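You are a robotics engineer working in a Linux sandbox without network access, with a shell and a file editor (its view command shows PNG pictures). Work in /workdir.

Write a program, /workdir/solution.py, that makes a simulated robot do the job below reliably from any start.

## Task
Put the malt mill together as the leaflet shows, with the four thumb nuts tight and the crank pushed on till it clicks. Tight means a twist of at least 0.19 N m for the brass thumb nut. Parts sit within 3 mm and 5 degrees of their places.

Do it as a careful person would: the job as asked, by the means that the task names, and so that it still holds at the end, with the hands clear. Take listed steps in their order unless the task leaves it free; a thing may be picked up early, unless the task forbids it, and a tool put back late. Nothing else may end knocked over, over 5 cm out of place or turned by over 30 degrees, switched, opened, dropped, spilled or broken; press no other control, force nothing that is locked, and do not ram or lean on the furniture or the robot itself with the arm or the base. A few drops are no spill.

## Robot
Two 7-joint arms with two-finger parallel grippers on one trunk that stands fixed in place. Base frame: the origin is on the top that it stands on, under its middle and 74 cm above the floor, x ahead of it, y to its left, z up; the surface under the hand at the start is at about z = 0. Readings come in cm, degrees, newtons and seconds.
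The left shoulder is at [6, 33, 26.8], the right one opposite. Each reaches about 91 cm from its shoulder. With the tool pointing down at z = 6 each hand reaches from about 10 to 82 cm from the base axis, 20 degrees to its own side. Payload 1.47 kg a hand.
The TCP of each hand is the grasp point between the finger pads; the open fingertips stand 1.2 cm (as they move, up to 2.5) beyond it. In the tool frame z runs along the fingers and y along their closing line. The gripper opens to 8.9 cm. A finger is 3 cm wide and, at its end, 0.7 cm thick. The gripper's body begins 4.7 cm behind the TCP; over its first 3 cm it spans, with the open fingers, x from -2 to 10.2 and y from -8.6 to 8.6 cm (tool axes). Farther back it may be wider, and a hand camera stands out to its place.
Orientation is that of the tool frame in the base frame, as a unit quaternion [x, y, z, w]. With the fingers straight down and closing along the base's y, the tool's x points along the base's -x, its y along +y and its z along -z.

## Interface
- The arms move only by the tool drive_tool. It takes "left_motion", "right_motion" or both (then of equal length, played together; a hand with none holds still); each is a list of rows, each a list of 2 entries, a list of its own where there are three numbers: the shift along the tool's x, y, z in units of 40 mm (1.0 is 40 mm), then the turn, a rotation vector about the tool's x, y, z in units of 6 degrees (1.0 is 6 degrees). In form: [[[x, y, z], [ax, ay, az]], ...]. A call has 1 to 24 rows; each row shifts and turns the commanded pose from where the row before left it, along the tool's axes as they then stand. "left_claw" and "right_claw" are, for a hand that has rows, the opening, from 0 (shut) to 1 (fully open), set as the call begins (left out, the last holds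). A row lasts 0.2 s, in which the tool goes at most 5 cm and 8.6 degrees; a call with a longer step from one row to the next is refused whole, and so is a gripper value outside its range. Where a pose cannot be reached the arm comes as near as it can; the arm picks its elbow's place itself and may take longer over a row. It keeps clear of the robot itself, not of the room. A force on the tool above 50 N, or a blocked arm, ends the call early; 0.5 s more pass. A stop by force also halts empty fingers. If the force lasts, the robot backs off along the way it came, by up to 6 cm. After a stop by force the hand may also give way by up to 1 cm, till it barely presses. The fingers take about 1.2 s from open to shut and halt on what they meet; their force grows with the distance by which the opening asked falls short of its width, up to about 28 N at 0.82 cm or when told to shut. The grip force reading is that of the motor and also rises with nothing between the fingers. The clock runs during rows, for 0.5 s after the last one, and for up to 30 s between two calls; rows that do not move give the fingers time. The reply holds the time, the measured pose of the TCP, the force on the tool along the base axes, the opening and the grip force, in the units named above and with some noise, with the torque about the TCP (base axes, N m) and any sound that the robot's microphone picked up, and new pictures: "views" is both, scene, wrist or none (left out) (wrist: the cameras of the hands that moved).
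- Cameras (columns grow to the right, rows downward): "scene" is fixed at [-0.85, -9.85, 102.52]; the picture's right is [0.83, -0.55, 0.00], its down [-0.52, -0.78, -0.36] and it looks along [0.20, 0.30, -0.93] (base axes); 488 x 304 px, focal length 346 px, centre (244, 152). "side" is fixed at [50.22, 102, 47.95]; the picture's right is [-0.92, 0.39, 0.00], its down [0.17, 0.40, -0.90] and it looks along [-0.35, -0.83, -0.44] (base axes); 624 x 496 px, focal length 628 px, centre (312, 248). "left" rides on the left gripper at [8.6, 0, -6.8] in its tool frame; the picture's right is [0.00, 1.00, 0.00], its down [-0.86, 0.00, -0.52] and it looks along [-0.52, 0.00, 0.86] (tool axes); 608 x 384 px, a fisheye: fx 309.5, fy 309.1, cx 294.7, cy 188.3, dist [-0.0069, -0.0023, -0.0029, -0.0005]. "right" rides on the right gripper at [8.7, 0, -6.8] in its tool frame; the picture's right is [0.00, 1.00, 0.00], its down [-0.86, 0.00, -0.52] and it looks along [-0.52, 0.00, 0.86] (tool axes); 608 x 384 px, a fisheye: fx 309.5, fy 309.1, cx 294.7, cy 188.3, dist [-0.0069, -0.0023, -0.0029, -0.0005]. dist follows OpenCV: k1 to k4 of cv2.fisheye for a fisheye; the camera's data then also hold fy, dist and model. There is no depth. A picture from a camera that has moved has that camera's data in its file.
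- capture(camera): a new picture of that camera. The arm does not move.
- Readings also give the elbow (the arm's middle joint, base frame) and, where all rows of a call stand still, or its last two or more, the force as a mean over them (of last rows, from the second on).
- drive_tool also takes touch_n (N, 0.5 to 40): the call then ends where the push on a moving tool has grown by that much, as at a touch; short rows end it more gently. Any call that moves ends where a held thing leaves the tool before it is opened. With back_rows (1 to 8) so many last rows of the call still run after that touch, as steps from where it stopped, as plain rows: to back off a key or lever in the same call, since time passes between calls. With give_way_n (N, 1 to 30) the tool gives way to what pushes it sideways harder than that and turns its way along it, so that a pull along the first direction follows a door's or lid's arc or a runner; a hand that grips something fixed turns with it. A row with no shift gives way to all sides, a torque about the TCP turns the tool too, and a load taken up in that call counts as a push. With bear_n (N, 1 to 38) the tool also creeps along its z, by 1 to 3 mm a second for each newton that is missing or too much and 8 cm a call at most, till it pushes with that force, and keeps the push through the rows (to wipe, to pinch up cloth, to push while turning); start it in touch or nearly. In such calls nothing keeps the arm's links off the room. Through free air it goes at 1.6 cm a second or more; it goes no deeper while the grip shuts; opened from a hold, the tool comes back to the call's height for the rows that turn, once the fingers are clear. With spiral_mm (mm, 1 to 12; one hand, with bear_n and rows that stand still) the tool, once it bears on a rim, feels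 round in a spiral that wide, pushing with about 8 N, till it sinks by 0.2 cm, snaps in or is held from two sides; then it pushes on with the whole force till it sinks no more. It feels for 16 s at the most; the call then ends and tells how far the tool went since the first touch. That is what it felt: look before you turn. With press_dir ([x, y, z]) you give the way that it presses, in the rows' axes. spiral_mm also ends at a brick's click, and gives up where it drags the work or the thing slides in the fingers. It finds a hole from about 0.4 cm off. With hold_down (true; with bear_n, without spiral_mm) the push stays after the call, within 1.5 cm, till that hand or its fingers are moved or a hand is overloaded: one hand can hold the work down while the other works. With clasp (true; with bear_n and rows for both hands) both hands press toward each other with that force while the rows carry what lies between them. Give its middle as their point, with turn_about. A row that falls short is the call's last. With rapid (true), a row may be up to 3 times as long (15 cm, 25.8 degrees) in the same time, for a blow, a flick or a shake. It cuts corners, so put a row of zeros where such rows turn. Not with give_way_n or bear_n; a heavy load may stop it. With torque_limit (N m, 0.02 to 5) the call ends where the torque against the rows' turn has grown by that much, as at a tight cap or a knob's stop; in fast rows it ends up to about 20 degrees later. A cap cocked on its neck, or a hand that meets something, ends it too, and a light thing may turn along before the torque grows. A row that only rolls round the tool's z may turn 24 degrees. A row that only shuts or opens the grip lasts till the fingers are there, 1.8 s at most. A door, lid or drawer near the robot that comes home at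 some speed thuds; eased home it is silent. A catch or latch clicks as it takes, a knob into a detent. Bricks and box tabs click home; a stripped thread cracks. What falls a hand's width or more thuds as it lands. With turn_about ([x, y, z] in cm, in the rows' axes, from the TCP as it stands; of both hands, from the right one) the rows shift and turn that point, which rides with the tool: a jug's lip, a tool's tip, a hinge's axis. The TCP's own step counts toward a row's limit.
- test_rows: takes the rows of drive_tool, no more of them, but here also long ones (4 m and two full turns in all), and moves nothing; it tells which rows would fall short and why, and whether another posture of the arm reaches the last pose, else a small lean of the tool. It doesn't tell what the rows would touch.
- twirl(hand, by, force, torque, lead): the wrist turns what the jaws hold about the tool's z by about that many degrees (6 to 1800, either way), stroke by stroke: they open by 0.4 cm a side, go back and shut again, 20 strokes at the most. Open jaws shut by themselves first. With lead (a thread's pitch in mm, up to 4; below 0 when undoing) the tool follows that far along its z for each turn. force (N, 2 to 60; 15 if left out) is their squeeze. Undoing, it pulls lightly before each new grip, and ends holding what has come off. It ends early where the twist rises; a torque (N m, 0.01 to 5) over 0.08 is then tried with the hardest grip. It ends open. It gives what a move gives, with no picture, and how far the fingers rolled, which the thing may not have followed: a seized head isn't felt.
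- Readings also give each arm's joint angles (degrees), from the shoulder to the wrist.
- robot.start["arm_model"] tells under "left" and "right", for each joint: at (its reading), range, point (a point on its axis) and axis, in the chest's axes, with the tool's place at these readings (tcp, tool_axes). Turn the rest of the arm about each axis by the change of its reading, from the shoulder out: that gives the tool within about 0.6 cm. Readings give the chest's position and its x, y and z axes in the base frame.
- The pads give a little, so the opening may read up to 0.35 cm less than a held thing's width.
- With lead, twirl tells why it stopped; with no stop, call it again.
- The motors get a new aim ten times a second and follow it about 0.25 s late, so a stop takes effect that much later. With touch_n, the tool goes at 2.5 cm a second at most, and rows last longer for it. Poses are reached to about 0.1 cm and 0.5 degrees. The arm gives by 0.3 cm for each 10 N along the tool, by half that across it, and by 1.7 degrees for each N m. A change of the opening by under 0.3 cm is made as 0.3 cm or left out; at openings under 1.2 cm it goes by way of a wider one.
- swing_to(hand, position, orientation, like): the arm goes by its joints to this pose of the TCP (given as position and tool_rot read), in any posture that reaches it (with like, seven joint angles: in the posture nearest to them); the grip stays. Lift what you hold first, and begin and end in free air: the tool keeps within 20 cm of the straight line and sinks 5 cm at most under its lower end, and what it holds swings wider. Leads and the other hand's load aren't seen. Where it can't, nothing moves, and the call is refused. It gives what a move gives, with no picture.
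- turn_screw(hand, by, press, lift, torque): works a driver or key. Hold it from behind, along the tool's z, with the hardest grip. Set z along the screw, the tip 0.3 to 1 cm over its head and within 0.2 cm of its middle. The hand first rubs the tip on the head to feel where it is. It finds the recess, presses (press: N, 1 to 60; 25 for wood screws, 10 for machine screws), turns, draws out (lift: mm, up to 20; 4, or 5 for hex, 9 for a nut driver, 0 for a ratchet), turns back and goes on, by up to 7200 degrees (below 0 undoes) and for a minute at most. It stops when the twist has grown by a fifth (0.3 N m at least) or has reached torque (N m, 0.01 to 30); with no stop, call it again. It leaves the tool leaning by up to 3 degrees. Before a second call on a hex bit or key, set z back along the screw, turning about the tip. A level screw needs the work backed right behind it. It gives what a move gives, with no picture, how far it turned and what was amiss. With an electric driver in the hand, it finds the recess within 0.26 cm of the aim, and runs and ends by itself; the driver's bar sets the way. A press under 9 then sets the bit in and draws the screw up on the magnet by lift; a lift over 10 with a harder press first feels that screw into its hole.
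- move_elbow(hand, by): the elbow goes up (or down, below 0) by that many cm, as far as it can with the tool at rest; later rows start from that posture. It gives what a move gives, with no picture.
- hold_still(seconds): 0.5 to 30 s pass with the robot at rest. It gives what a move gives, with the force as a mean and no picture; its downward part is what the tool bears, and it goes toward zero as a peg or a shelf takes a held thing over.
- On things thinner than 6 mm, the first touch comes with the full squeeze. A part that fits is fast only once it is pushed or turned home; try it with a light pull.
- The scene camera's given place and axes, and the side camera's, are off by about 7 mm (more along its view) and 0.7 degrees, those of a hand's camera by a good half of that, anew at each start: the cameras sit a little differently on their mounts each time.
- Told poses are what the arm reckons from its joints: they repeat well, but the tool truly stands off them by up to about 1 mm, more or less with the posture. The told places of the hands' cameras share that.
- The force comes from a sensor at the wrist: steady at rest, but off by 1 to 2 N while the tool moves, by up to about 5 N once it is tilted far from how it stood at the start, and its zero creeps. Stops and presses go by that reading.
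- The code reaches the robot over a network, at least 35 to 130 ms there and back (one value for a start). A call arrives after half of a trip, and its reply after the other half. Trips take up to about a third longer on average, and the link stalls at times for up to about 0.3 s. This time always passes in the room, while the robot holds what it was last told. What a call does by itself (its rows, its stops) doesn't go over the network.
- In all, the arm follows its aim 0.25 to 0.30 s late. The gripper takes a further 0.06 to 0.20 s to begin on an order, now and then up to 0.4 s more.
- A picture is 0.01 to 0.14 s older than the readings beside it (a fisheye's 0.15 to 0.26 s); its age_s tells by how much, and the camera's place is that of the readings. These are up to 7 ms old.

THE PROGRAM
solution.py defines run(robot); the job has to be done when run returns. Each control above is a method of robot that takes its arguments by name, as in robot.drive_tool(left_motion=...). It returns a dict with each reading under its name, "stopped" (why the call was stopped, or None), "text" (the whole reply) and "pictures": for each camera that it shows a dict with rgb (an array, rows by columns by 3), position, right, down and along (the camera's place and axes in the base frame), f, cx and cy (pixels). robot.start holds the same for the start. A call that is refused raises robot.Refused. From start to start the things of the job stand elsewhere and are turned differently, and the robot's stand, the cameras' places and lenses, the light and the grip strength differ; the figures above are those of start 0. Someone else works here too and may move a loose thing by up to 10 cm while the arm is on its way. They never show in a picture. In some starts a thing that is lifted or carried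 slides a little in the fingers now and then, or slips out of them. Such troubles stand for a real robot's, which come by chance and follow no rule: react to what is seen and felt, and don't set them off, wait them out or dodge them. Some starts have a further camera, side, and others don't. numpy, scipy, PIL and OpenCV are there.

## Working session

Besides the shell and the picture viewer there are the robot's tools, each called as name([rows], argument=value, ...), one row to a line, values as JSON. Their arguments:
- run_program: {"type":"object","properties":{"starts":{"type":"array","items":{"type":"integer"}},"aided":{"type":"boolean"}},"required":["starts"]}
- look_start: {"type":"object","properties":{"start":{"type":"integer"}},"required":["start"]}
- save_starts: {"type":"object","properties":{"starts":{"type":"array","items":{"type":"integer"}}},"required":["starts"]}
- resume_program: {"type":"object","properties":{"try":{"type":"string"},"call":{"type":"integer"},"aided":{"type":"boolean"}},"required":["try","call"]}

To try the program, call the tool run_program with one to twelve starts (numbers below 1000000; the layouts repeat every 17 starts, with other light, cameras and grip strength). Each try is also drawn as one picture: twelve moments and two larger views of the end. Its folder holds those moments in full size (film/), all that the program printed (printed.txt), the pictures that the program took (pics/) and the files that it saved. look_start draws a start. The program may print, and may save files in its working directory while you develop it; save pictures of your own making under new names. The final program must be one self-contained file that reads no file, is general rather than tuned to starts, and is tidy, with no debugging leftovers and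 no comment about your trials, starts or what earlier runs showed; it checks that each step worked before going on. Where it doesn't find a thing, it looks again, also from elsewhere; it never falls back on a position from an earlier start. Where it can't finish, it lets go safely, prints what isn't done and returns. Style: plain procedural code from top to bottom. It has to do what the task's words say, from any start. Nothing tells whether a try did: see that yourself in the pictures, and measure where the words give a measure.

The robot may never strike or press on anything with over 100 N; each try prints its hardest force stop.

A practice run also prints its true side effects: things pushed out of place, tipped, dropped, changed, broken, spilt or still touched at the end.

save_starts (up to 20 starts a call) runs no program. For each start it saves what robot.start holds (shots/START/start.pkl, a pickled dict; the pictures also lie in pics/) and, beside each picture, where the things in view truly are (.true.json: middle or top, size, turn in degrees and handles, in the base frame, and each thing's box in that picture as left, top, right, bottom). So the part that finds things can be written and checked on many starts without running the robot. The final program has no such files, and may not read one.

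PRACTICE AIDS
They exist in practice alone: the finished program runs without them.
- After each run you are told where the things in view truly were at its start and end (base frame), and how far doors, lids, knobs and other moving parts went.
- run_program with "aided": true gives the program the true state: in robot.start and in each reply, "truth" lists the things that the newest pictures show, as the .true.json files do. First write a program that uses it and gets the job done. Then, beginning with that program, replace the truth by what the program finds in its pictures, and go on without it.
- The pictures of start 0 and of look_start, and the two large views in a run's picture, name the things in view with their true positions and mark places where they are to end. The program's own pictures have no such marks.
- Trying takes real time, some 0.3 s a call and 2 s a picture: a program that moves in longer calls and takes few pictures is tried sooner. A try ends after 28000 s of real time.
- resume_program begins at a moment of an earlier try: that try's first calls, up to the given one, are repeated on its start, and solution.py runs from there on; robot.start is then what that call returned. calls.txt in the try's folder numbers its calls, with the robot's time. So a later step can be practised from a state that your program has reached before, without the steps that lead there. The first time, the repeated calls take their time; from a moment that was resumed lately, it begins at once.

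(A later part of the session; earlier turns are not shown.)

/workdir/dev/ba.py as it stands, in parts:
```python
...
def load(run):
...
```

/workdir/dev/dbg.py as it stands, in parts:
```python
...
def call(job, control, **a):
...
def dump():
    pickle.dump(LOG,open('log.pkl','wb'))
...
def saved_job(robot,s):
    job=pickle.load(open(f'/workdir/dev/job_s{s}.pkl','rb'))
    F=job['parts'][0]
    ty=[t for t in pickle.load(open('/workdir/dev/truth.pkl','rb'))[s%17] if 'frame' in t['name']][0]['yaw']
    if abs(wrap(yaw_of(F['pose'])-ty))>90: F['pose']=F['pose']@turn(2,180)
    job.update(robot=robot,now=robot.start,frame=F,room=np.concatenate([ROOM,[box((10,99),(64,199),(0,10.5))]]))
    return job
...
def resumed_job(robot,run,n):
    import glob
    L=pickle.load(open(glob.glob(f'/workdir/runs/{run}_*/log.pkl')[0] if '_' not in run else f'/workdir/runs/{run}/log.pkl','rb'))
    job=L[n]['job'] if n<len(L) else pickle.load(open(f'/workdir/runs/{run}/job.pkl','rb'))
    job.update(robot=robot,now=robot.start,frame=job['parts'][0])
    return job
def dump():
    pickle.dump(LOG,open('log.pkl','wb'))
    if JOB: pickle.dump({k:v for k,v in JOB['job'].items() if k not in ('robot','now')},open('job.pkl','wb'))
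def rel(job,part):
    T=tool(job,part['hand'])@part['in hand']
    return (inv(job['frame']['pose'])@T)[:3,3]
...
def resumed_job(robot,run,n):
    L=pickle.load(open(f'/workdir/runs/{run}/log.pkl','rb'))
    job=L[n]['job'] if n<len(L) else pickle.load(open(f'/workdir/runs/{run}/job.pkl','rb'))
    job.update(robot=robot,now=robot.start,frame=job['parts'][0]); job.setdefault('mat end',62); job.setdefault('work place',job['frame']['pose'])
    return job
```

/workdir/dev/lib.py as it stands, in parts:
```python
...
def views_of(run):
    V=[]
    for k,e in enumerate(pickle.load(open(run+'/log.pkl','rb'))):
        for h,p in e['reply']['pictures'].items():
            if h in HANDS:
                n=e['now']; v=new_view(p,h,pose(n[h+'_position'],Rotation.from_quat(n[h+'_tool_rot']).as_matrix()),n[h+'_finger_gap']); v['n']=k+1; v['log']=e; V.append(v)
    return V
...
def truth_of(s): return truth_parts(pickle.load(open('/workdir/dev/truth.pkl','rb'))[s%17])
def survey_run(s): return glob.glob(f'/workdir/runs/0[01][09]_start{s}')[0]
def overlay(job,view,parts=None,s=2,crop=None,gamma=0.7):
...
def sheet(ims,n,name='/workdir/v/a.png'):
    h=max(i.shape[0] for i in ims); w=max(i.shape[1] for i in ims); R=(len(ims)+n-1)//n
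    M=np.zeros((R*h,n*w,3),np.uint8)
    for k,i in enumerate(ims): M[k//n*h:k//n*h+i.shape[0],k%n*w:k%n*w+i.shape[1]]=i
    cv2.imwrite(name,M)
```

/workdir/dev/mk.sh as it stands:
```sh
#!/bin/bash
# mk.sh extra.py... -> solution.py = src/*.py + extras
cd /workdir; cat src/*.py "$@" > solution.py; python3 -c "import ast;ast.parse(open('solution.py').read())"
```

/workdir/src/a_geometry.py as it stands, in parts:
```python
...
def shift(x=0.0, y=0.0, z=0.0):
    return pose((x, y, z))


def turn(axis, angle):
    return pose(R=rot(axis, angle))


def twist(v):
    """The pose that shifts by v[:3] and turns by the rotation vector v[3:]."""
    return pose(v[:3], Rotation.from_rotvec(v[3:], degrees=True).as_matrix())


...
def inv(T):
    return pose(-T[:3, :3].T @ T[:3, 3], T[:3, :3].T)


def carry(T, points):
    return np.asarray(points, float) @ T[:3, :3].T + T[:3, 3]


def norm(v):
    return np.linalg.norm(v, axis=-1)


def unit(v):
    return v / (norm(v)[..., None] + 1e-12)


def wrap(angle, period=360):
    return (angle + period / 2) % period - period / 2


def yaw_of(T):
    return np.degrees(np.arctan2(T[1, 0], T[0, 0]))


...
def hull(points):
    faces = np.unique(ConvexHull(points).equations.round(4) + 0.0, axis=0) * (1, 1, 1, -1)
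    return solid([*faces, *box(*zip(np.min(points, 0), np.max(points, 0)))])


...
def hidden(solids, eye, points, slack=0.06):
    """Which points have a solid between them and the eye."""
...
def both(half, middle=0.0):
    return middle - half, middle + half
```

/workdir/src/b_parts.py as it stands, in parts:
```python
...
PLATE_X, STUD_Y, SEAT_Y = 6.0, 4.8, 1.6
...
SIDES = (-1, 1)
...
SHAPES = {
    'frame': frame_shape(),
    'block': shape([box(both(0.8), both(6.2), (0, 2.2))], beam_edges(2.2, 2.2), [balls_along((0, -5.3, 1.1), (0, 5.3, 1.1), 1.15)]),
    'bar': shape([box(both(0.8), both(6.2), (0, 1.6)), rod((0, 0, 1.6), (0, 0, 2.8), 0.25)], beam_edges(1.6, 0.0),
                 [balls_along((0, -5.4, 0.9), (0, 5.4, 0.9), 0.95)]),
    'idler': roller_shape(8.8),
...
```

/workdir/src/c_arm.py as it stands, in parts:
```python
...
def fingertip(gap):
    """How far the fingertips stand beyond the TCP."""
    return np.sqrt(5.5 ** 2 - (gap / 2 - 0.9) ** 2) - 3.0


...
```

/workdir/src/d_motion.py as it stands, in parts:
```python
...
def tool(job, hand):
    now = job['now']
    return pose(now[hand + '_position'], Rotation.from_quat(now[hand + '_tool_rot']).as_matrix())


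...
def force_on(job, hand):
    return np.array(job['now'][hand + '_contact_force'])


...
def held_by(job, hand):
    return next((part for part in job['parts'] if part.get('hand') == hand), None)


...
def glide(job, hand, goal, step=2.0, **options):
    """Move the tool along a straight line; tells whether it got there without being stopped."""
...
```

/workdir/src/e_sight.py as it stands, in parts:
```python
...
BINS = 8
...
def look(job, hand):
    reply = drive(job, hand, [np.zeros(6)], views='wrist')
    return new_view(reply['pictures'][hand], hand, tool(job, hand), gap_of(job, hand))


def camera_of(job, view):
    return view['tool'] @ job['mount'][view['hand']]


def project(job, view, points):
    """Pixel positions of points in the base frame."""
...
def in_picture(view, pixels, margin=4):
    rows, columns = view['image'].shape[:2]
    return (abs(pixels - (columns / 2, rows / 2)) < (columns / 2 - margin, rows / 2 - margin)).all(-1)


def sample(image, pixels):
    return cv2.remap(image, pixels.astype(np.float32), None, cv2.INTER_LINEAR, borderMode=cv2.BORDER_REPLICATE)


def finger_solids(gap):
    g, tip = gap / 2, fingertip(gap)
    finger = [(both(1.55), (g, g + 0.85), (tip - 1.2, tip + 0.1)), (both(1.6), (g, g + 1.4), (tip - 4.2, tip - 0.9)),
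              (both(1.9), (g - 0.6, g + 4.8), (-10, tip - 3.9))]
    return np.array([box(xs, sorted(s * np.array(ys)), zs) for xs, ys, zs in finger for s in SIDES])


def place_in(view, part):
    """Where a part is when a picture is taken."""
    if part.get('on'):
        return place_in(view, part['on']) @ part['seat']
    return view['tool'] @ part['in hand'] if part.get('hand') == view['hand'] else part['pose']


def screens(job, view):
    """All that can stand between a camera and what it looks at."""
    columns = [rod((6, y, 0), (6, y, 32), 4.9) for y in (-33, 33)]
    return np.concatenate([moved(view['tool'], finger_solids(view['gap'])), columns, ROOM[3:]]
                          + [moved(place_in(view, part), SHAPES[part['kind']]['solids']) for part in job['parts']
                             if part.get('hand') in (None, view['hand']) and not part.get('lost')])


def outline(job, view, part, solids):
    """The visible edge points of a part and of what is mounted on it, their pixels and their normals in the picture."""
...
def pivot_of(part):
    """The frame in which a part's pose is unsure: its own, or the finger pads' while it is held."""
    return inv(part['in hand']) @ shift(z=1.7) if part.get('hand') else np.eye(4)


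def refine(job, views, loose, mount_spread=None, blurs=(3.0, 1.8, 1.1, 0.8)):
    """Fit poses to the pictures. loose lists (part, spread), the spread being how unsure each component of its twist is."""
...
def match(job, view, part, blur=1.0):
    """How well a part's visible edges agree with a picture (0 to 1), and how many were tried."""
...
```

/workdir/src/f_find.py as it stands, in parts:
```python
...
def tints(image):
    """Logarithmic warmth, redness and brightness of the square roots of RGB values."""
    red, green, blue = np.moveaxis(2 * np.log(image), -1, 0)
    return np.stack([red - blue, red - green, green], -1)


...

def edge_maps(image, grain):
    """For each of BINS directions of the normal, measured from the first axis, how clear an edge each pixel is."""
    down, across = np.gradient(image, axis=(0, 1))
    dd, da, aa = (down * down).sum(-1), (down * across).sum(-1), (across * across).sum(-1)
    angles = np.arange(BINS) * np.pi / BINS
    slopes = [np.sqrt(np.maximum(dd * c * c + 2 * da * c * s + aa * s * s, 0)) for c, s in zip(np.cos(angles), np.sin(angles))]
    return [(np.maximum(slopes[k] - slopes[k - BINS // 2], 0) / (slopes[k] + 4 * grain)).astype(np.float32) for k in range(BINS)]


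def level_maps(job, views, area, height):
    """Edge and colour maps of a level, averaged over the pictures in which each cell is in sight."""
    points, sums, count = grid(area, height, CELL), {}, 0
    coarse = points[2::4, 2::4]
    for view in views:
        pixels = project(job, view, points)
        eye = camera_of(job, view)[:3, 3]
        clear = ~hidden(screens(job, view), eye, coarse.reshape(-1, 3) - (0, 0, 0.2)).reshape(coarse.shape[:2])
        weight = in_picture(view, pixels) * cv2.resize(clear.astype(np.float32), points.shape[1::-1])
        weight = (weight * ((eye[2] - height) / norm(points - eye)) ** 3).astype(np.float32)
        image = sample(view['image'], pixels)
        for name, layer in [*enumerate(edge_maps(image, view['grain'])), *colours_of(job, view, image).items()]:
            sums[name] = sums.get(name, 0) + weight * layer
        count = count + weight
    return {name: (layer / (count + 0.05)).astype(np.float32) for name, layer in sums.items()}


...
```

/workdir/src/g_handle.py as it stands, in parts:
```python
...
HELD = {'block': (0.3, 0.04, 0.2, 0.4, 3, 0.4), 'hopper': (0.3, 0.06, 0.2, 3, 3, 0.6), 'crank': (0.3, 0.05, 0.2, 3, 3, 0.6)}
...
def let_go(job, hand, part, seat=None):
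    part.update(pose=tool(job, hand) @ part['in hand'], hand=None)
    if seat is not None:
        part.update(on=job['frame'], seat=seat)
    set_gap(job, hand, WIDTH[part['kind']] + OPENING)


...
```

View /workdir/runs/016_start12/film/11_323s.png

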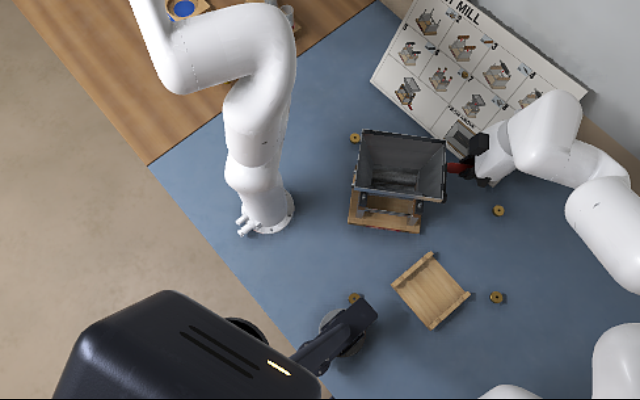

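View /workdir/runs/016_start12/pics/268_right.png

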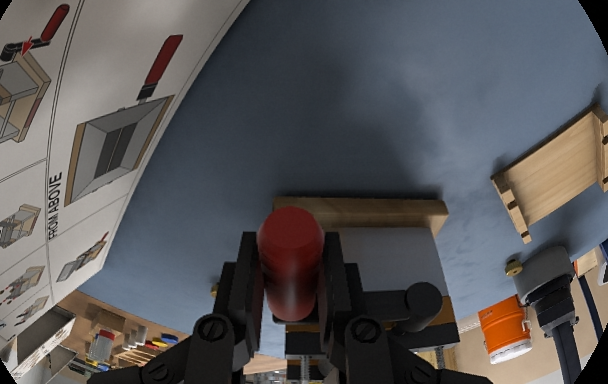

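```bash
cd /workdir; cat > dev/x8.py <<'E'
AXIS_Z=11.0
def run(robot):
    job=resumed_job(robot,'016_start12',25); F=job['frame']
    try:
        part=held_by(job,'right'); h='right'
        S=lambda x: shift(x,-SEAT_Y,AXIS_Z)
        for x in np.arange(9.1,7.7,-0.15):
            glide(job,h,F['pose']@S(x)@inv(part['in hand']),step=0.1); r=call(job,'hold_still',seconds=0.5)
            f=F['pose'][:3,:3].T@force_on(job,h)
            print('x %.2f'%x,rel(job,part),'F',f,'T',F['pose'][:3,:3].T@job['now'][h+'_ft_torque'])
            if f[0]>22: break
        look(job,h)
        let_go(job,h,part); glide(job,h,tool(job,h)@shift(z=-6)); look(job,h); call(job,'hold_still',seconds=3); look(job,h)
    except Stuck as e: print('STUCK',e)
    finally: dump()
E
dev/mk.sh dev/dbg.py dev/x8.py
```

```text
(no output)
```

resume_program(try="016_start12", call=228)

```text
start 12: the program ran to its end; ended at 352 s after 22 calls; force stops 0; side effects: none; picture: runs/017_start12/film.png
truly, at the start (base frame, cm): mill frame middle [26.8, 17.9, 7.3], turned 180.0 degrees; bronze bearing block middle [11.7, 17.4, 1.1], turned -17.0 degrees; black bearing bar middle [22.9, 35.0, 1.4], turned 83.0 degrees; bronze bearing block middle [14.6, 49.1, 1.1], turned -4.0 degrees; black bearing bar middle [46.4, 44.5, 1.4], turned 179.0 degrees; long drive roller middle [17.9, -7.2, 2.2], turned 178.0 degrees; short idler roller middle [24.9, -6.3, 2.2], turned 178.0 degrees; grain hopper middle [33.7, 48.9, 5.0], turned 63.0 degrees; brass thumb nut middle [34.1, 32.8, 0.9], turned -119.0 degrees; brass thumb nut middle [7.1, 3.6, 0.9], turned 80.0 degrees; brass thumb nut middle [31.2, -17.0, 0.9], turned 23.0 degrees; brass thumb nut middle [46.9, -3.8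, 0.9], turned -16.0 degrees; red handled crank middle [37.1, -1.2, 1.2], turned 29.0 degrees; red banded airlock middle [42.2, 68.5, 5.5], turned 90.0 degrees; mill leaflet middle [59.4, 22.5, 13.3], turned -87.0 degrees; white airlock bell middle [34.7, 68.5, 2.1], turned 90.0 degrees
truly, at the end (base frame, cm): mill frame middle [28.6, 16.3, 7.3], turned -50.0 degrees; bronze bearing block middle [24.6, 20.9, 9.9], turned -50.0 degrees; black bearing bar middle [32.5, 11.6, 12.4], turned -50.0 degrees; bronze bearing block middle [32.5, 11.6, 9.9], turned -50.0 degrees; black bearing bar middle [24.6, 20.9, 12.4], turned -50.0 degrees; long drive roller middle [28.0, 14.5, 11.0], turned -140.0 degrees; short idler roller middle [29.8, 17.3, 11.0], turned -140.0 degrees; grain hopper middle [28.5, 16.2, 17.6], turned 130.0 degrees; brass thumb nut middle [34.1, 32.8, 0.9], turned -119.0 degrees; brass thumb nut middle [7.1, 3.6, 0.9], turned 80.0 degrees; brass thumb nut middle [31.2, -17.0, 0.9], turned 23.0 degrees; brass thumb nut middle [46.9, -3.8, 0.9], turned -16.0 degrees; red handled crank middle [36.2, 4.7, 7.3], turned -140.0 degrees; mill leaflet middle [59.4, 22.5, 13.3], turned -87.0 degrees; red bung middle [20.7, 75.5, 1.6], turned 90.0 degrees; yellow bung middle [20.7, 68.5, 1.6], turned 90.0 degrees
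x 9.10 [ 9.24 -1.59 11.06] F [3.12 0.87 0.31] T [-0.07  0.04  0.02]
x 8.95 [ 9.18 -1.55 10.95] F [6.7  0.44 1.53] T [-0.17 -0.01  0.17]
x 8.80 [ 9.04 -1.5  10.97] F [9.05 1.18 1.54] T [-0.16 -0.02  0.23]
x 8.65 [ 9.   -1.61 11.03] F [12.92  3.52  0.65] T [-0.05 -0.04  0.33]
x 8.50 [ 8.86 -1.53 11.03] F [16.6   3.66  1.06] T [-0.04 -0.03  0.58]
   #11 text: heard: snap
x 8.35 [ 8.71 -1.48 11.02] F [20.36  4.51  1.48] T [-0.08 -0.19  0.65]
x 8.20 [ 8.2  -1.58 10.96] F [20.9   4.97  1.08] T [-0.02 -0.3   0.57]
x 8.05 [ 8.16 -1.55 10.97] F [23.54  3.75  1.8 ] T [-0.09 -0.25  0.67]
```

```bash
cd /workdir; python3 - <<'E'
import pickle
L=pickle.load(open('runs/017_start12/log.pkl','rb'))
for k in (9,10,11,12,13):
    print(k+1,L[k]['control'],list(L[k]['reply'].keys())); print(L[k]['reply']['text'][:1200]); print()
E
ls runs/017_start12/pics runs/017_start12/film
```

```text
10 hold_still ['stopped', 'text', 't', 'left_position', 'left_tool_rot', 'left_contact_force', 'left_mean force', 'left_ft_torque', 'left_finger_gap', 'left_grip_force', 'left_joint angles', 'left_elbow', 'right_position', 'right_tool_rot', 'right_contact_force', 'right_mean force', 'right_ft_torque', 'right_finger_gap', 'right_grip_force', 'right_joint angles', 'right_elbow', 'chest position', 'chest axes', 'pictures']
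t: 335.0
left_position: [21.02, 73.77, 32.61]
left_tool_rot: [0.783, 0.62, -0.038, 0.023]
left_contact_force: [0.3, -0.4, 0.2]
left_mean force: [0.31, -0.26, 0.01]
left_ft_torque: [0.05, 0.05, 0.0]
left_finger_gap: 1.28
left_grip_force: 0.1
left_joint angles: [-129.6, -8.2, 55.7, 104.8, 6.3, 85.0, 1.4]
left_elbow: [10.1, 34.81, 56.19]
right_position: [43.74, 7.69, 12.87]
right_tool_rot: [0.904, -0.41, -0.112, -0.057]
right_contact_force: [13.6, -10.2, 1.0]
right_mean force: [13.71, -10.19, 1.0]
right_ft_torque: [-0.05, 0.01, 0.58]
right_finger_gap: 2.45
right_grip_force: 28.1
right_joint angles: [21.5, 23.2, 23.2, 107.0, 7.0, 50.6, 87.3]
right_elbow: [20.1, -25.19, 51.8]
chest position: [0.02, 0.0, 26.8]
chest axes: [[1.0, 0.0, 0.0], [0.0, 1.0, 0.0], [0.0, 0.0, 1.0]]

11 drive_tool ['stopped', 'text', 't', 'left_position', 'left_tool_rot', 'left_contact_force', 'left_ft_torque', 'left_finger_gap', 'left_grip_force', 'left_joint angles', 'left_elbow', 'right_position', 'right_tool_rot', 'right_contact_force', 'right_ft_torque', 'right_finger_gap', 'right_grip_force', 'right_joint angles', 'right_elbow', "right joints allow a turn about the tool's z of", 'chest position', 'chest axes', 'heard', 'pictures']
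t: 336.7
left_position: [21.03, 73.77, 32.61]
left_tool_rot: [0.783, 0.62, -0.038, 0.023]
left_contact_force: [0.3, -0.2, 0.2]
left_ft_torque: [0.03, 0.05, 0.0]
left_finger_gap: 1.28
left_grip_force: 0.2
left_joint angles: [-129.6, -8.2, 55.7, 104.8, 6.3, 85.0, 1.4]
left_elbow: [10.1, 34.81, 56.19]
right_position: [43.67, 7.8, 12.91]
right_tool_rot: [0.903, -0.411, -0.11, -0.059]
right_contact_force: [16.7, -12.5, 1.4]
right_ft_torque: [-0.2, -0.06, 0.64]
right_finger_gap: 2.45
right_grip_force: 28.2
right_joint angles: [21.7, 23.1, 23.2, 107.1, 7.1, 50.3, 87.7]
right_elbow: [20.01, -25.22, 51.9]
right joints allow a turn about the tool's z of: [90.0, -300.0]
chest position: [0.02, 0.0, 26.8]
chest axes: [[1.0, 0.0, 0.0], [0.0, 1.0, 0.0], [0.0, 0.0, 1.0]]
heard: snap

12 hold_still ['stopped', 'text', 't', 'left_position', 'left_tool_rot', 'left_contact_force', 'left_mean force', 'left_ft_torque', 'left_finger_gap', 'left_grip_force', 'left_joint angles', 'left_elbow', 'right_position', 'right_tool_rot', 'right_contact_force', 'right_mean force', 'right_ft_torque', 'right_finger_gap', 'right_grip_force', 'right_joint angles', 'right_elbow', 'chest position', 'chest axes', 'pictures']
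t: 337.7
left_position: [21.03, 73.77, 32.61]
left_tool_rot: [0.783, 0.62, -0.038, 0.023]
left_contact_force: [0.4, -0.3, 0.2]
left_mean force: [0.34, -0.3, -0.02]
left_ft_torque: [0.04, 0.06, 0.0]
left_finger_gap: 1.28
left_grip_force: 0.1
left_joint angles: [-129.6, -8.2, 55.7, 104.8, 6.3, 85.0, 1.4]
left_elbow: [10.1, 34.81, 56.19]
right_position: [43.67, 7.8, 12.91]
right_tool_rot: [0.903, -0.411, -0.11, -0.059]
right_contact_force: [16.7, -12.5, 1.4]
right_mean force: [16.72, -12.52, 1.38]
right_ft_torque: [-0.2, -0.07, 0.65]
right_finger_gap: 2.45
right_grip_force: 27.8
right_joint angles: [21.8, 23.1, 23.2, 107.1, 7.1, 50.3, 87.7]
right_elbow: [20.01, -25.22, 51.9]
chest position: [0.02, 0.0, 26.8]
chest axes: [[1.0, 0.0, 0.0], [0.0, 1.0, 0.0], [0.0, 0.0, 1.0]]

13 drive_tool ['stopped', 'text', 't', 'left_position', 'left_tool_rot', 'left_contact_force', 'left_ft_torque', 'left_finger_gap', 'left_grip_force', 'left_joint angles', 'left_elbow', 'right_position', 'right_tool_rot', 'right_contact_force', 'right_ft_torque', 'right_finger_gap', 'right_grip_force', 'right_joint angles', 'right_elbow', "right joints allow a turn about the tool's z of", 'chest position', 'chest axes', 'pictures']
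t: 339.5
left_position: [21.03, 73.77, 32.61]
left_tool_rot: [0.783, 0.62, -0.038, 0.023]
left_contact_force: [0.3, -0.2, -0.2]
left_ft_torque: [0.03, 0.05, 0.0]
left_finger_gap: 1.28
left_grip_force: 0.0
left_joint angles: [-129.6, -8.2, 55.7, 104.8, 6.3, 85.0, 1.4]
left_elbow: [10.1, 34.81, 56.19]
right_position: [43.4, 8.0, 12.84]
right_tool_rot: [0.902, -0.413, -0.112, -0.062]
right_contact_force: [18.3, -15.0, 4.2]
right_ft_torque: [-0.25, 0.08, 0.69]
right_finger_gap: 2.45
right_grip_force: 27.7
right_joint angles: [21.8, 22.9, 23.3, 107.7, 7.5, 49.7, 87.8]
right_elbow: [19.91, -25.18, 51.89]
right joints allow a turn about the tool's z of: [90.0, -300.0]
chest position: [0.02, 0.0, 26.8]
chest axes: [[1.0, 0.0, 0.0], [0.0, 1.0, 0.0], [0.0, 0.0, 1.0]]

14 hold_still ['stopped', 'text', 't', 'left_position', 'left_tool_rot', 'left_contact_force', 'left_mean force', 'left_ft_torque', 'left_finger_gap', 'left_grip_force', 'left_joint angles', 'left_elbow', 'right_position', 'right_tool_rot', 'right_contact_force', 'right_mean force', 'right_ft_torque', 'right_finger_gap', 'right_grip_force', 'right_joint angles', 'right_elbow', 'chest position', 'chest axes', 'pictures']
t: 340.6
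left_position: [21.02, 73.77, 32.61]
left_tool_rot: [0.783, 0.62, -0.038, 0.023]
left_contact_force: [0.3, -0.4, -0.1]
left_mean force: [0.29, -0.3, -0.04]
left_ft_torque: [0.05, 0.05, 0.0]
left_finger_gap: 1.28
left_grip_force: 0.0
left_joint angles: [-129.6, -8.2, 55.7, 104.8, 6.3, 85.0, 1.4]
left_elbow: [10.1, 34.81, 56.19]
right_position: [43.27, 8.07, 12.84]
right_tool_rot: [0.902, -0.412, -0.112, -0.063]
right_contact_force: [17.4, -12.6, 1.0]
right_mean force: [17.54, -12.73, 1.17]
right_ft_torque: [-0.24, -0.19, 0.57]
right_finger_gap: 2.45
right_grip_force: 27.9
right_joint angles: [21.9, 22.8, 23.4, 107.8, 7.6, 49.5, 87.8]
right_elbow: [19.91, -25.18, 51.89]
chest position: [0.02, 0.0, 26.8]
chest axes: [[1.0, 0.0, 0.0], [0.0, 1.0, 0.0], [0.0, 0.0, 1.0]]

runs/017_start12/film:
00_288s.png
01_288s.png
02_303s.png
03_303s.png
04_303s.png
05_321s.png
06_321s.png
07_340s.png
08_340s.png
09_340s.png
10_352s.png
11_352s.png

runs/017_start12/pics:
270_right.json
270_right.png
288_right.json
288_right.png
291_right.json
291_right.png
293_right.json
293_right.png
```

View /workdir/runs/017_start12/film.png

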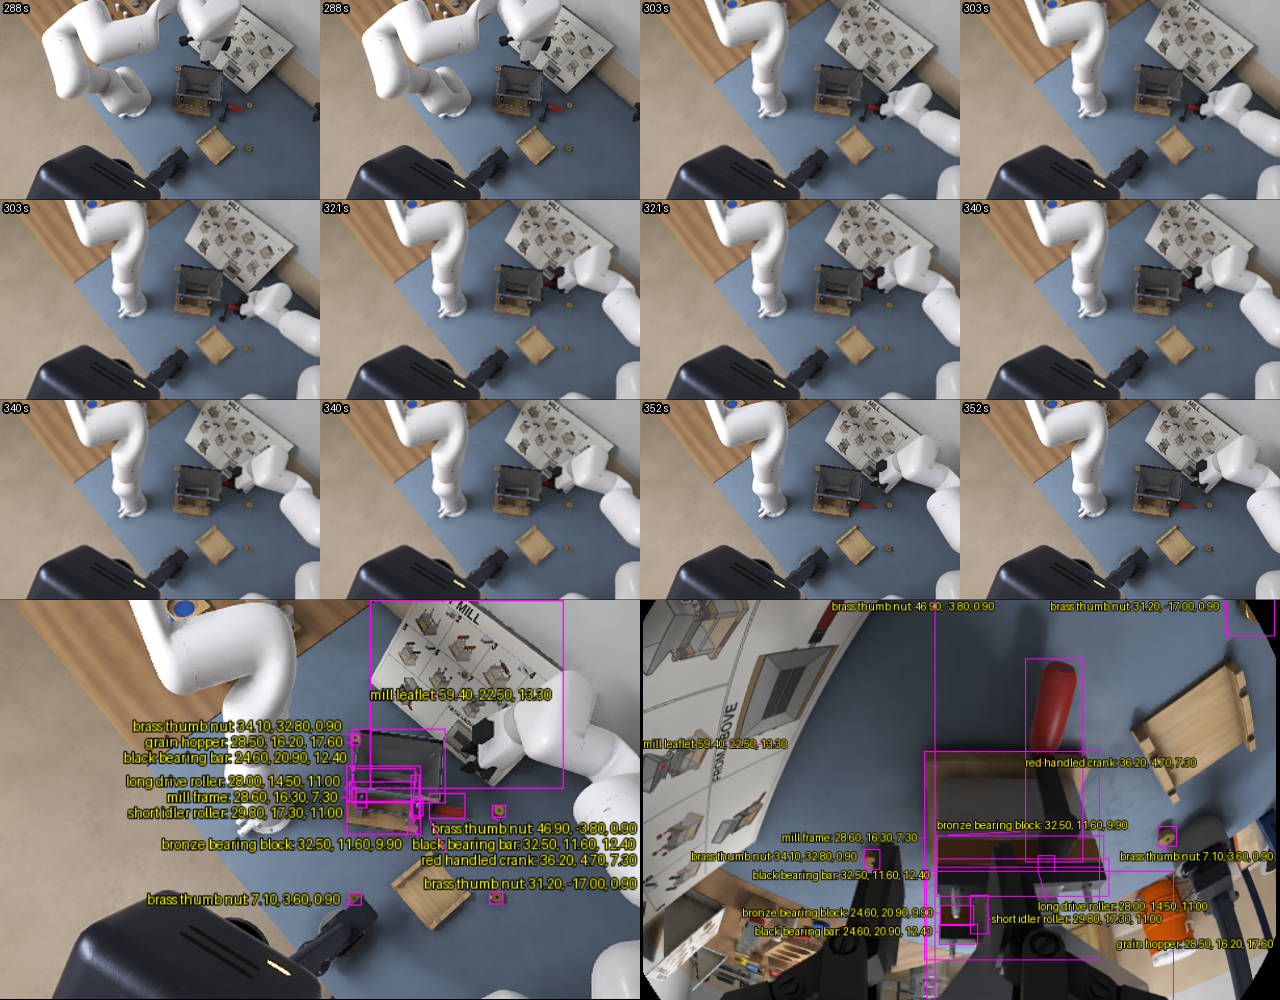

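```bash
cd /workdir
tail -n 32 runs/010_start7/solution.py | head -n 40; cat runs/010_start7/calls.txt | tail -n 3; python3 - <<'E'
import pickle
L=pickle.load(open('runs/012_start12/log.pkl','rb'))
for k,e in enumerate(L):
    if e['control']=='twirl':
        print(k,{a:b for a,b in e['reply'].items() if not a.startswith(('left_','right_','chest','text','pictures'))}, e['args'], e['reply'][e['args']['hand']+'_position'], e['reply'][e['args']['hand']+'_joint angles'], L[k-1]['reply'][e['args']['hand']+'_position'], L[k-1]['reply'][e['args']['hand']+'_joint angles'],e['real'])
E
```

```text
    pickle.dump(LOG,open('log.pkl','wb'))
def say(job,h,tag=''):
    n=job['now']; print('#%d t%.0f %s'%(len(LOG),n['t'],tag),np.array(n[h+'_position']),'F',n[h+'_contact_force'],'T',n[h+'_ft_torque'],'gap',n[h+'_finger_gap'],n[h+'_grip_force'])
def known_job(robot):
    job=pickle.load(open('/workdir/dev/job007.pkl','rb'))
    for p in job['parts']:
        z=2.2 if p['kind'] in('drive','idler') else SHAPES[p['kind']]['rest']
        p['pose']=shift(*p['pose'][:2,3],z)@turn(2,yaw_of(p['pose']))
    job.update(robot=robot,now=robot.start,room=np.concatenate([ROOM,[box((10,99),(64,199),(0,10.5))]]))
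    return job
def kinds(job,k): return [p for p in job['parts'] if p['kind']==k]
def hold(job,h,tag='',s=0.6):
    call(job,'hold_still',seconds=s); say(job,h,tag)
def grip_at(point,depth,yaw,gap=2,lean=0):
    return shift(*point)@turn(2,yaw)@DOWN@turn(0,lean)@shift(z=depth-fingertip(gap))
def goto(job,h,poses):
    q,c=best_posture(job,h,poses,tool_balls(job,h))
    if q is None: raise Stuck('no posture')
    travel(job,h,q); glide(job,h,poses[0])
def run(robot):
    job=dict(robot=robot,now=robot.start,parts=[],room=np.concatenate([ROOM,UNSEEN]),mount={h:MOUNT for h in HANDS})
    F=[t for t in robot.start['truth'] if 'frame' in t['name']][0]['centre']
    try:
        for h in ('right','left'):
            park(job,OTHER[h])
            for target,yaws in SURVEY[h]:
                try: look_at(job,h,target,44,yaws)
                except Stuck as e: print(h,target,e)
            for yaws in ((90,135),(270,315)):
                try: look_at(job,h,(*F[:2],8),27,yaws,(10,20))
                except Stuck as e: print(h,yaws,e)
    finally: dump()
18 36.0 s drive_tool
19 41.4 s swing_to
20 42.2 s drive_tool
196 {'stopped': None, 't': 346.8, 'fingers rolled': 1200.0, 'strokes': 7} {'hand': 'left', 'by': 1800, 'lead': 1, 'torque': 0.25} [36.52, 14.59, 15.62] [92.0, -32.0, -59.4, 144.8, -30.5, 56.6, -175.2] [36.52, 14.55, 16.14] [21.4, -16.9, 8.5, 145.7, 5.8, 51.2, 96.0] 82.94980788230896
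197 {'stopped': None, 't': 411.2, 'fingers rolled': 900.0, 'strokes': 6} {'hand': 'left', 'by': 1800, 'lead': 1, 'torque': 0.25} [36.56, 14.61, 15.29] [92.7, -31.7, -60.0, 145.0, -31.2, 56.2, -175.4] [36.52, 14.59, 15.62] [92.0, -32.0, -59.4, 144.8, -30.5, 56.6, -175.2] 101.08697628974915
198 {'stopped': 'the twist at the wrist rose to the torque asked for', 't': 435.0, 'fingers rolled': 84.0, 'strokes': 3} {'hand': 'left', 'by': 1800, 'lead': 1, 'torque': 0.25} [36.61, 14.64, 15.21] [69.1, -19.4, -38.3, 145.7, -13.3, 51.0, -111.9] [36.56, 14.61, 15.29] [92.7, -31.7, -60.0, 145.0, -31.2, 56.2, -175.4] 25.182576179504395
```

```bash
cd /workdir; cat > dev/l1.py <<'E'
from lib import *
ims=[]
for s in range(1,18):
    V=views_of(survey_run(s)); job=pickle.load(open(f'dev/job_s{s}.pkl','rb')); F=job['parts'][0]
    if abs(wrap(yaw_of(F['pose'])-yaw_of([q for q in truth_of(s) if q['kind']=='frame'][0]['pose'])))>90: F['pose']=F['pose']@turn(2,180)
    row=[]
    for side in (-1,1):
        best=None
        for v in V:
            xs=np.linspace(-8.5,8.5,204); zs=np.linspace(2.4,-0.4,34)
            P=carry(F['pose'],np.array([[(x,7.52*side,z) for x in xs] for z in zs]))
            eye=camera_of(job,v)[:3,3]; px=project(job,v,P)
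            seen=in_picture(v,px).mean()*(~hidden(screens(job,v),eye,P[10:25:5,60:144:8].reshape(-1,3))).mean()
            c=P[17,102]; q=seen**3*side*unit(eye-c)@F['pose'][:3,1]/norm(eye-c)*310
            if best is None or q>best[0]: best=(q,sample(v['picture']['rgb'],px)[...,::-1])
        im=cv2.resize(best[1],None,fx=1.5,fy=1.5); cv2.putText(im,'%d %.1f'%(s,best[0]),(2,14),0,0.45,(255,255,255),1); ims.append(im)
sheet(ims,4)
E
cd dev; python3 -c "
import os; os.chdir('/workdir'); import sys; sys.path.insert(0,'dev'); exec(open('dev/l1.py').read())"
```

```text
(no output)
```

View /workdir/v/a.png

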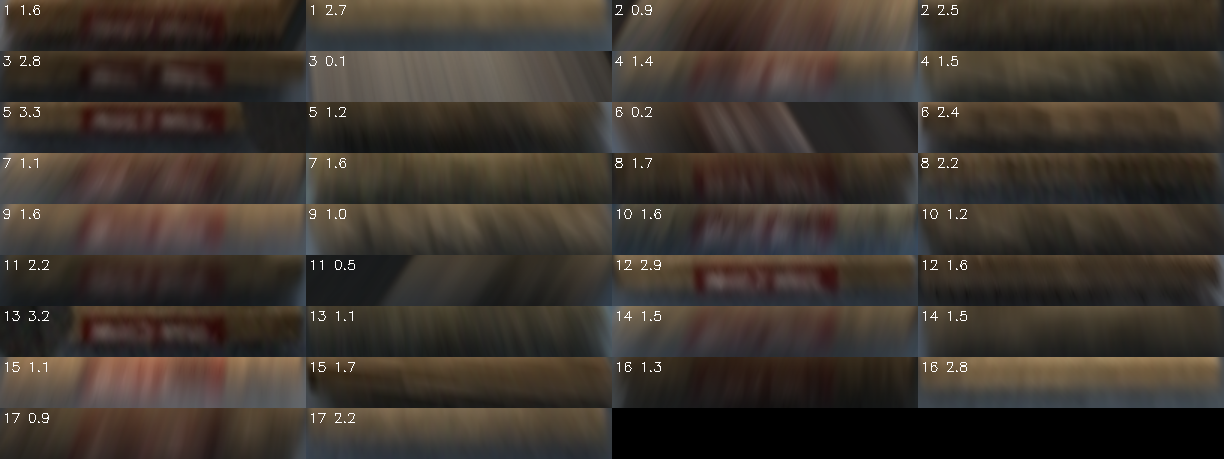

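```bash
cd /workdir; cat > dev/l2.py <<'E'
from lib import *
def label_signs(job, views, frame):
    out=[]
    for view, side in itertools.product(views, SIDES):
        xs=np.arange(-7.75,8,0.5)
        points = carry(frame['pose'], [(x, 7.55 * side, z) for x in xs for z in (0.5, 0.8, 1.1, 1.4)])
        eye, pixels = camera_of(job, view)[:3, 3], project(job, view, points)
        seen = in_picture(view, pixels) & ~hidden(screens(job, view), eye, points)
        warm, red, _ = tints(sample(view['image'], pixels[None]))[0].T
        r=2*red-warm
        X=np.repeat(abs(xs),4); mid,fl=seen&(X<3.6),seen&(X>4.8)
        c=points.mean(0); q=side*unit(eye-c)@frame['pose'][:3,1]/norm(eye-c)*310
        if mid.sum()>30 and fl.sum()>15 and q>0.8: out.append((side,q,np.median(r[mid])-np.median(r[fl])))
    return out
for s in range(1,18):
    V=views_of(survey_run(s)); job=pickle.load(open(f'dev/job_s{s}.pkl','rb')); F=job['parts'][0]
    if abs(wrap(yaw_of(F['pose'])-yaw_of([q for q in truth_of(s) if q['kind']=='frame'][0]['pose'])))>90: F['pose']=F['pose']@turn(2,180)
    o=label_signs(job,V,F)
    print(s,'front',['%.1f:%.2f'%x[1:] for x in o if x[0]<0],'back',['%.1f:%.2f'%x[1:] for x in o if x[0]>0], F['pose'][:2,3].round(), round(yaw_of(F['pose'])))
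E
PYTHONPATH=dev python3 dev/l2.py
```

```text
Traceback (most recent call last):
  File "/workdir/dev/l2.py", line 1, in <module>
    from lib import *
  File "/workdir/dev/lib.py", line 2, in <module>
    for f in sorted(glob.glob('/workdir/src/*.py')): exec(compile(open(f).read(),f,'exec'))
                                                     ~~~~^^^^^^^^^^^^^^^^^^^^^^^^^^^^^^^^^^
  File "/workdir/src/a_geometry.py", line 4, in <module>
    import cv2
ModuleNotFoundError: No module named 'cv2'
```

```bash
cd /workdir; python3 dev/l2.py
```

```text
1 front ['2.3:0.28', '0.8:0.16'] back ['2.6:-0.01', '2.7:-0.01'] [28. 21.] 3
2 front ['0.9:0.17'] back ['2.5:-0.03', '1.1:-0.02'] [22. 28.] -85
3 front ['1.7:0.26', '1.9:0.27', '2.8:0.24', '1.3:0.21'] back [] [18. 19.] 93
4 front ['1.4:0.21', '1.1:0.20'] back ['1.5:-0.02'] [28. 20.] -93
5 front ['1.0:0.16', '2.9:0.26', '3.3:0.24'] back ['1.2:0.00'] [25. 13.] -174
6 front [] back ['1.8:-0.01', '2.4:-0.00'] [21. 25.] -97
7 front ['1.1:0.21', '1.1:0.18'] back ['0.9:-0.00', '1.6:-0.01'] [28. 27.] -94
8 front ['1.7:0.24', '1.6:0.24'] back ['2.2:0.00'] [27. 27.] 116
9 front ['1.6:0.22', '1.4:0.25'] back ['1.0:-0.01'] [30. 18.] -96
10 front ['1.5:0.23'] back ['1.2:-0.03'] [30. 17.] -94
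11 front ['1.8:0.26', '2.2:0.25'] back [] [23. 23.] 82
12 front ['2.9:0.30', '2.8:0.24'] back ['1.6:-0.00'] [27. 18.] 180
13 front ['1.3:0.23', '3.2:0.30', '3.1:0.29'] back ['1.1:-0.02'] [30. 13.] -178
14 front ['1.5:0.19', '0.9:0.18'] back ['1.5:-0.01'] [29. 26.] -87
15 front ['1.1:0.19'] back ['0.9:-0.02', '1.1:-0.02', '1.7:-0.02'] [26. 15.] -91
16 front ['2.7:0.26', '1.3:0.23'] back ['2.1:-0.00', '2.8:-0.01'] [30. 23.] 14
17 front ['0.9:0.19'] back ['2.2:-0.00', '1.0:-0.03'] [33. 17.] 94
```

```bash
cd /workdir; python3 - <<'E'
import re
s=open('src/e_sight.py').read()
old=s[s.index('def finger_solids'):s.index('def place_in')]
new='''def finger_solids(gap):
    g, tip = gap / 2, fingertip(gap)
    profiles = [[(0, 0.1), (0.85, 0.1), (0.85, -1.2), (0, -1.2)], [(0, -0.9), (1.4, -0.9), (1.4, -4.2), (0, -4.2)],
                [(-0.3, -3.9), (1.7, -3.9), (4.8, -6.9), (4.8, -12), (-0.9, -12)]]
    return np.array([hull([(x, s * (g + y), tip + z) for x in both(1.6) for y, z in profile]) for profile in profiles for s in SIDES])


'''
s=s.replace(old,new)
f=open('src/f_find.py').read()
em=f[f.index('def edge_maps'):f.index('def level_maps')]
f=f.replace(em,'')
open('src/f_find.py','w').write(f)
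s=s.rstrip('\n')+'\n\n\n'+em+'''def combinations(*ranges):
    return np.stack(np.meshgrid(*ranges), -1).reshape(-1, len(ranges)).astype(float)


def search(job, view, part, spread, twists):
    """Fit a part to a picture from where it is thought to be and from the likeliest of many twists; gives the best match."""
    key, pivot = 'in hand' if part.get('hand') else 'pose', pivot_of(part)
    prior, origin = part[key], place_in(view, part) @ pivot
    points, _, normals = outline(job, view, part, screens(job, view))
    starts = [np.zeros(6)]
    if len(points) >= 8:
        maps = np.array([cv2.GaussianBlur(cv2.dilate(layer, np.ones((3, 3))), (0, 0), 1.5) for layer in edge_maps(view['image'], view['grain'])])
        bins = np.round(np.arctan2(*normals.T) * BINS / np.pi).astype(int) % BINS
        scores = []
        for some in np.array_split(twists, len(twists) // 1000 + 1):
            turned = carry(inv(origin), points) @ Rotation.from_rotvec(-some[:, 3:], degrees=True).as_matrix()
            pixels = project(job, view, carry(origin, turned + some[:, None, :3])).round().astype(int)
            inside = in_picture(view, pixels)
            scores.append((maps[bins, pixels[..., 1] * inside, pixels[..., 0] * inside] * inside).mean(1))
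        scores = np.concatenate(scores)
        for _ in range(4):
            starts.append(twists[scores.argmax()])
            scores[norm((twists - starts[-1]) / (0.35, 0.35, 0.35, 7, 7, 7)) < 1] = 0
    fits = []
    for start in starts:
        part[key] = prior @ pivot @ twist(start) @ inv(pivot)
        refine(job, [view], [(part, spread)])
        fits.append((match(job, view, part)[0] - 0.03 * start.any(), part[key]))
    score, part[key] = max(fits, key=lambda fit: fit[0])
    return score


'''
open('src/e_sight.py','w').write(s)
E
cat > dev/s1.py <<'E'
from lib import *
import copy
SL=combinations(np.arange(-1.5,1.51,0.15),[0],np.arange(-0.6,1.0,0.2),[0],np.arange(-21,22,3),[0])
rng=np.random.default_rng(1); ims=[]
for run in ('012_start12','015_start12','016_start12'):
  last=None
  for v in views_of('runs/'+run):
    job=copy.deepcopy(v['log']['job']); job['frame']=job['parts'][0]
    part=held_by(job,v['hand'])
    if not part or part['kind']=='frame': continue
    k=part['kind']; sp=HELD.get(k,HELD['block']); nom=part['in hand']
    refine(job,[v],[(part,sp)]); good=part['in hand']; m=match(job,v,part)
    if k!=last: ims.append(overlay(job,v,[part,job['frame']],s=1))
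    last=k
    errs=[]; t=time.time()
    for n in range(6):
        d=np.array([rng.uniform(-1,1),0,rng.uniform(-.6,.2),0,rng.uniform(-15,15),0])*(n>0)*(0.5 if k=='nut' else 1)
        part['in hand']=shift(z=1.7)@twist(d)@shift(z=-1.7)@nom
        sc=search(job,v,part,sp,SL)
        B=SHAPES[k]['balls'][:,:3]
        errs.append('%.2f/%.2f'%(norm(carry(part['in hand'],B)-carry(good,B)).max(),sc))
    print(run[:3],v['n'],k,'%.2f %d'%m,errs,'%.1fs'%((time.time()-t)/6),flush=True)
sheet(ims,3)
E
python3 dev/s1.py
```

```text
012 43 block 0.80 163 ['0.00/0.80', '0.01/0.78', '0.02/0.78', '0.01/0.78', '0.01/0.80', '0.01/0.78'] 0.2s
012 45 block 0.82 163 ['0.00/0.82', '0.00/0.79', '0.01/0.79', '0.01/0.79', '0.01/0.79', '0.00/0.79'] 0.2s
012 69 block 0.80 166 ['0.00/0.80', '4.13/0.77', '0.01/0.77', '0.01/0.77', '0.01/0.77', '0.02/0.77'] 0.2s
012 71 block 0.80 167 ['0.00/0.80', '0.02/0.76', '0.01/0.77', '0.01/0.77', '0.02/0.76', '0.01/0.77'] 0.2s
012 95 idler 0.56 133 ['0.30/0.57', '0.31/0.57', '0.30/0.57', '0.30/0.57', '0.31/0.57', '0.30/0.58'] 0.2s
012 97 idler 0.62 134 ['0.00/0.62', '0.12/0.57', '0.11/0.58', '0.09/0.57', '0.12/0.57', '0.15/0.57'] 0.2s
012 121 drive 0.66 146 ['0.00/0.66', '0.02/0.64', '0.01/0.63', '0.01/0.66', '0.02/0.65', '0.02/0.64'] 0.2s
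012 123 drive 0.66 144 ['0.00/0.66', '0.00/0.63', '0.02/0.63', '0.04/0.64', '0.01/0.63', '0.02/0.64'] 0.2s
012 145 bar 0.75 161 ['0.00/0.75', '0.03/0.72', '0.01/0.72', '0.04/0.72', '0.04/0.72', '0.02/0.72'] 0.2s
012 147 bar 0.75 161 ['0.00/0.75', '0.01/0.72', '0.02/0.72', '0.02/0.72', '0.00/0.72', '0.03/0.72'] 0.2s
012 169 bar 0.78 116 ['0.00/0.78', '0.01/0.75', '0.01/0.75', '0.03/0.75', '0.03/0.75', '0.04/0.77'] 0.2s
012 171 bar 0.78 116 ['0.08/0.78', '0.02/0.79', '0.08/0.78', '0.10/0.78', '0.06/0.78', '0.08/0.78'] 0.2s
012 191 nut 0.75 66 ['0.00/0.75', '0.15/0.74', '0.05/0.73', '0.05/0.73', '0.11/0.73', '0.10/0.76'] 0.1s
012 193 nut 0.77 66 ['0.00/0.77', '0.13/0.70', '0.03/0.73', '0.05/0.74', '0.10/0.75', '0.06/0.72'] 0.1s
015 12 hopper 0.75 450 ['0.00/0.75', '0.00/0.73', '0.03/0.72', '0.01/0.73', '0.01/0.73', '0.01/0.72'] 0.4s
015 17 hopper 0.76 468 ['0.00/0.76', '0.00/0.73', '0.00/0.73', '0.01/0.73', '0.00/0.73', '0.00/0.73'] 0.4s
015 19 hopper 0.75 466 ['0.00/0.75', '0.01/0.71', '0.02/0.73', '0.01/0.72', '0.02/0.71', '0.02/0.74'] 0.4s
015 23 hopper 0.77 456 ['0.00/0.77', '0.00/0.75', '0.01/0.77', '0.00/0.74', '0.00/0.75', '0.00/0.75'] 0.4s
016 13 crank 0.63 130 ['0.00/0.63', '0.06/0.60', '0.76/0.60', '0.01/0.59', '0.08/0.60', '0.09/0.63'] 0.2s
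016 18 crank 0.62 130 ['0.00/0.62', '0.07/0.62', '0.02/0.59', '1.66/0.61', '0.07/0.60', '0.06/0.61'] 0.2s
016 20 crank 0.62 130 ['0.00/0.62', '0.01/0.59', '0.01/0.59', '0.10/0.61', '0.03/0.59', '0.07/0.58'] 0.2s
016 25 crank 0.60 130 ['0.00/0.60', '0.01/0.58', '0.04/0.58', '0.07/0.58', '0.31/0.66', '0.08/0.58'] 0.1s
```

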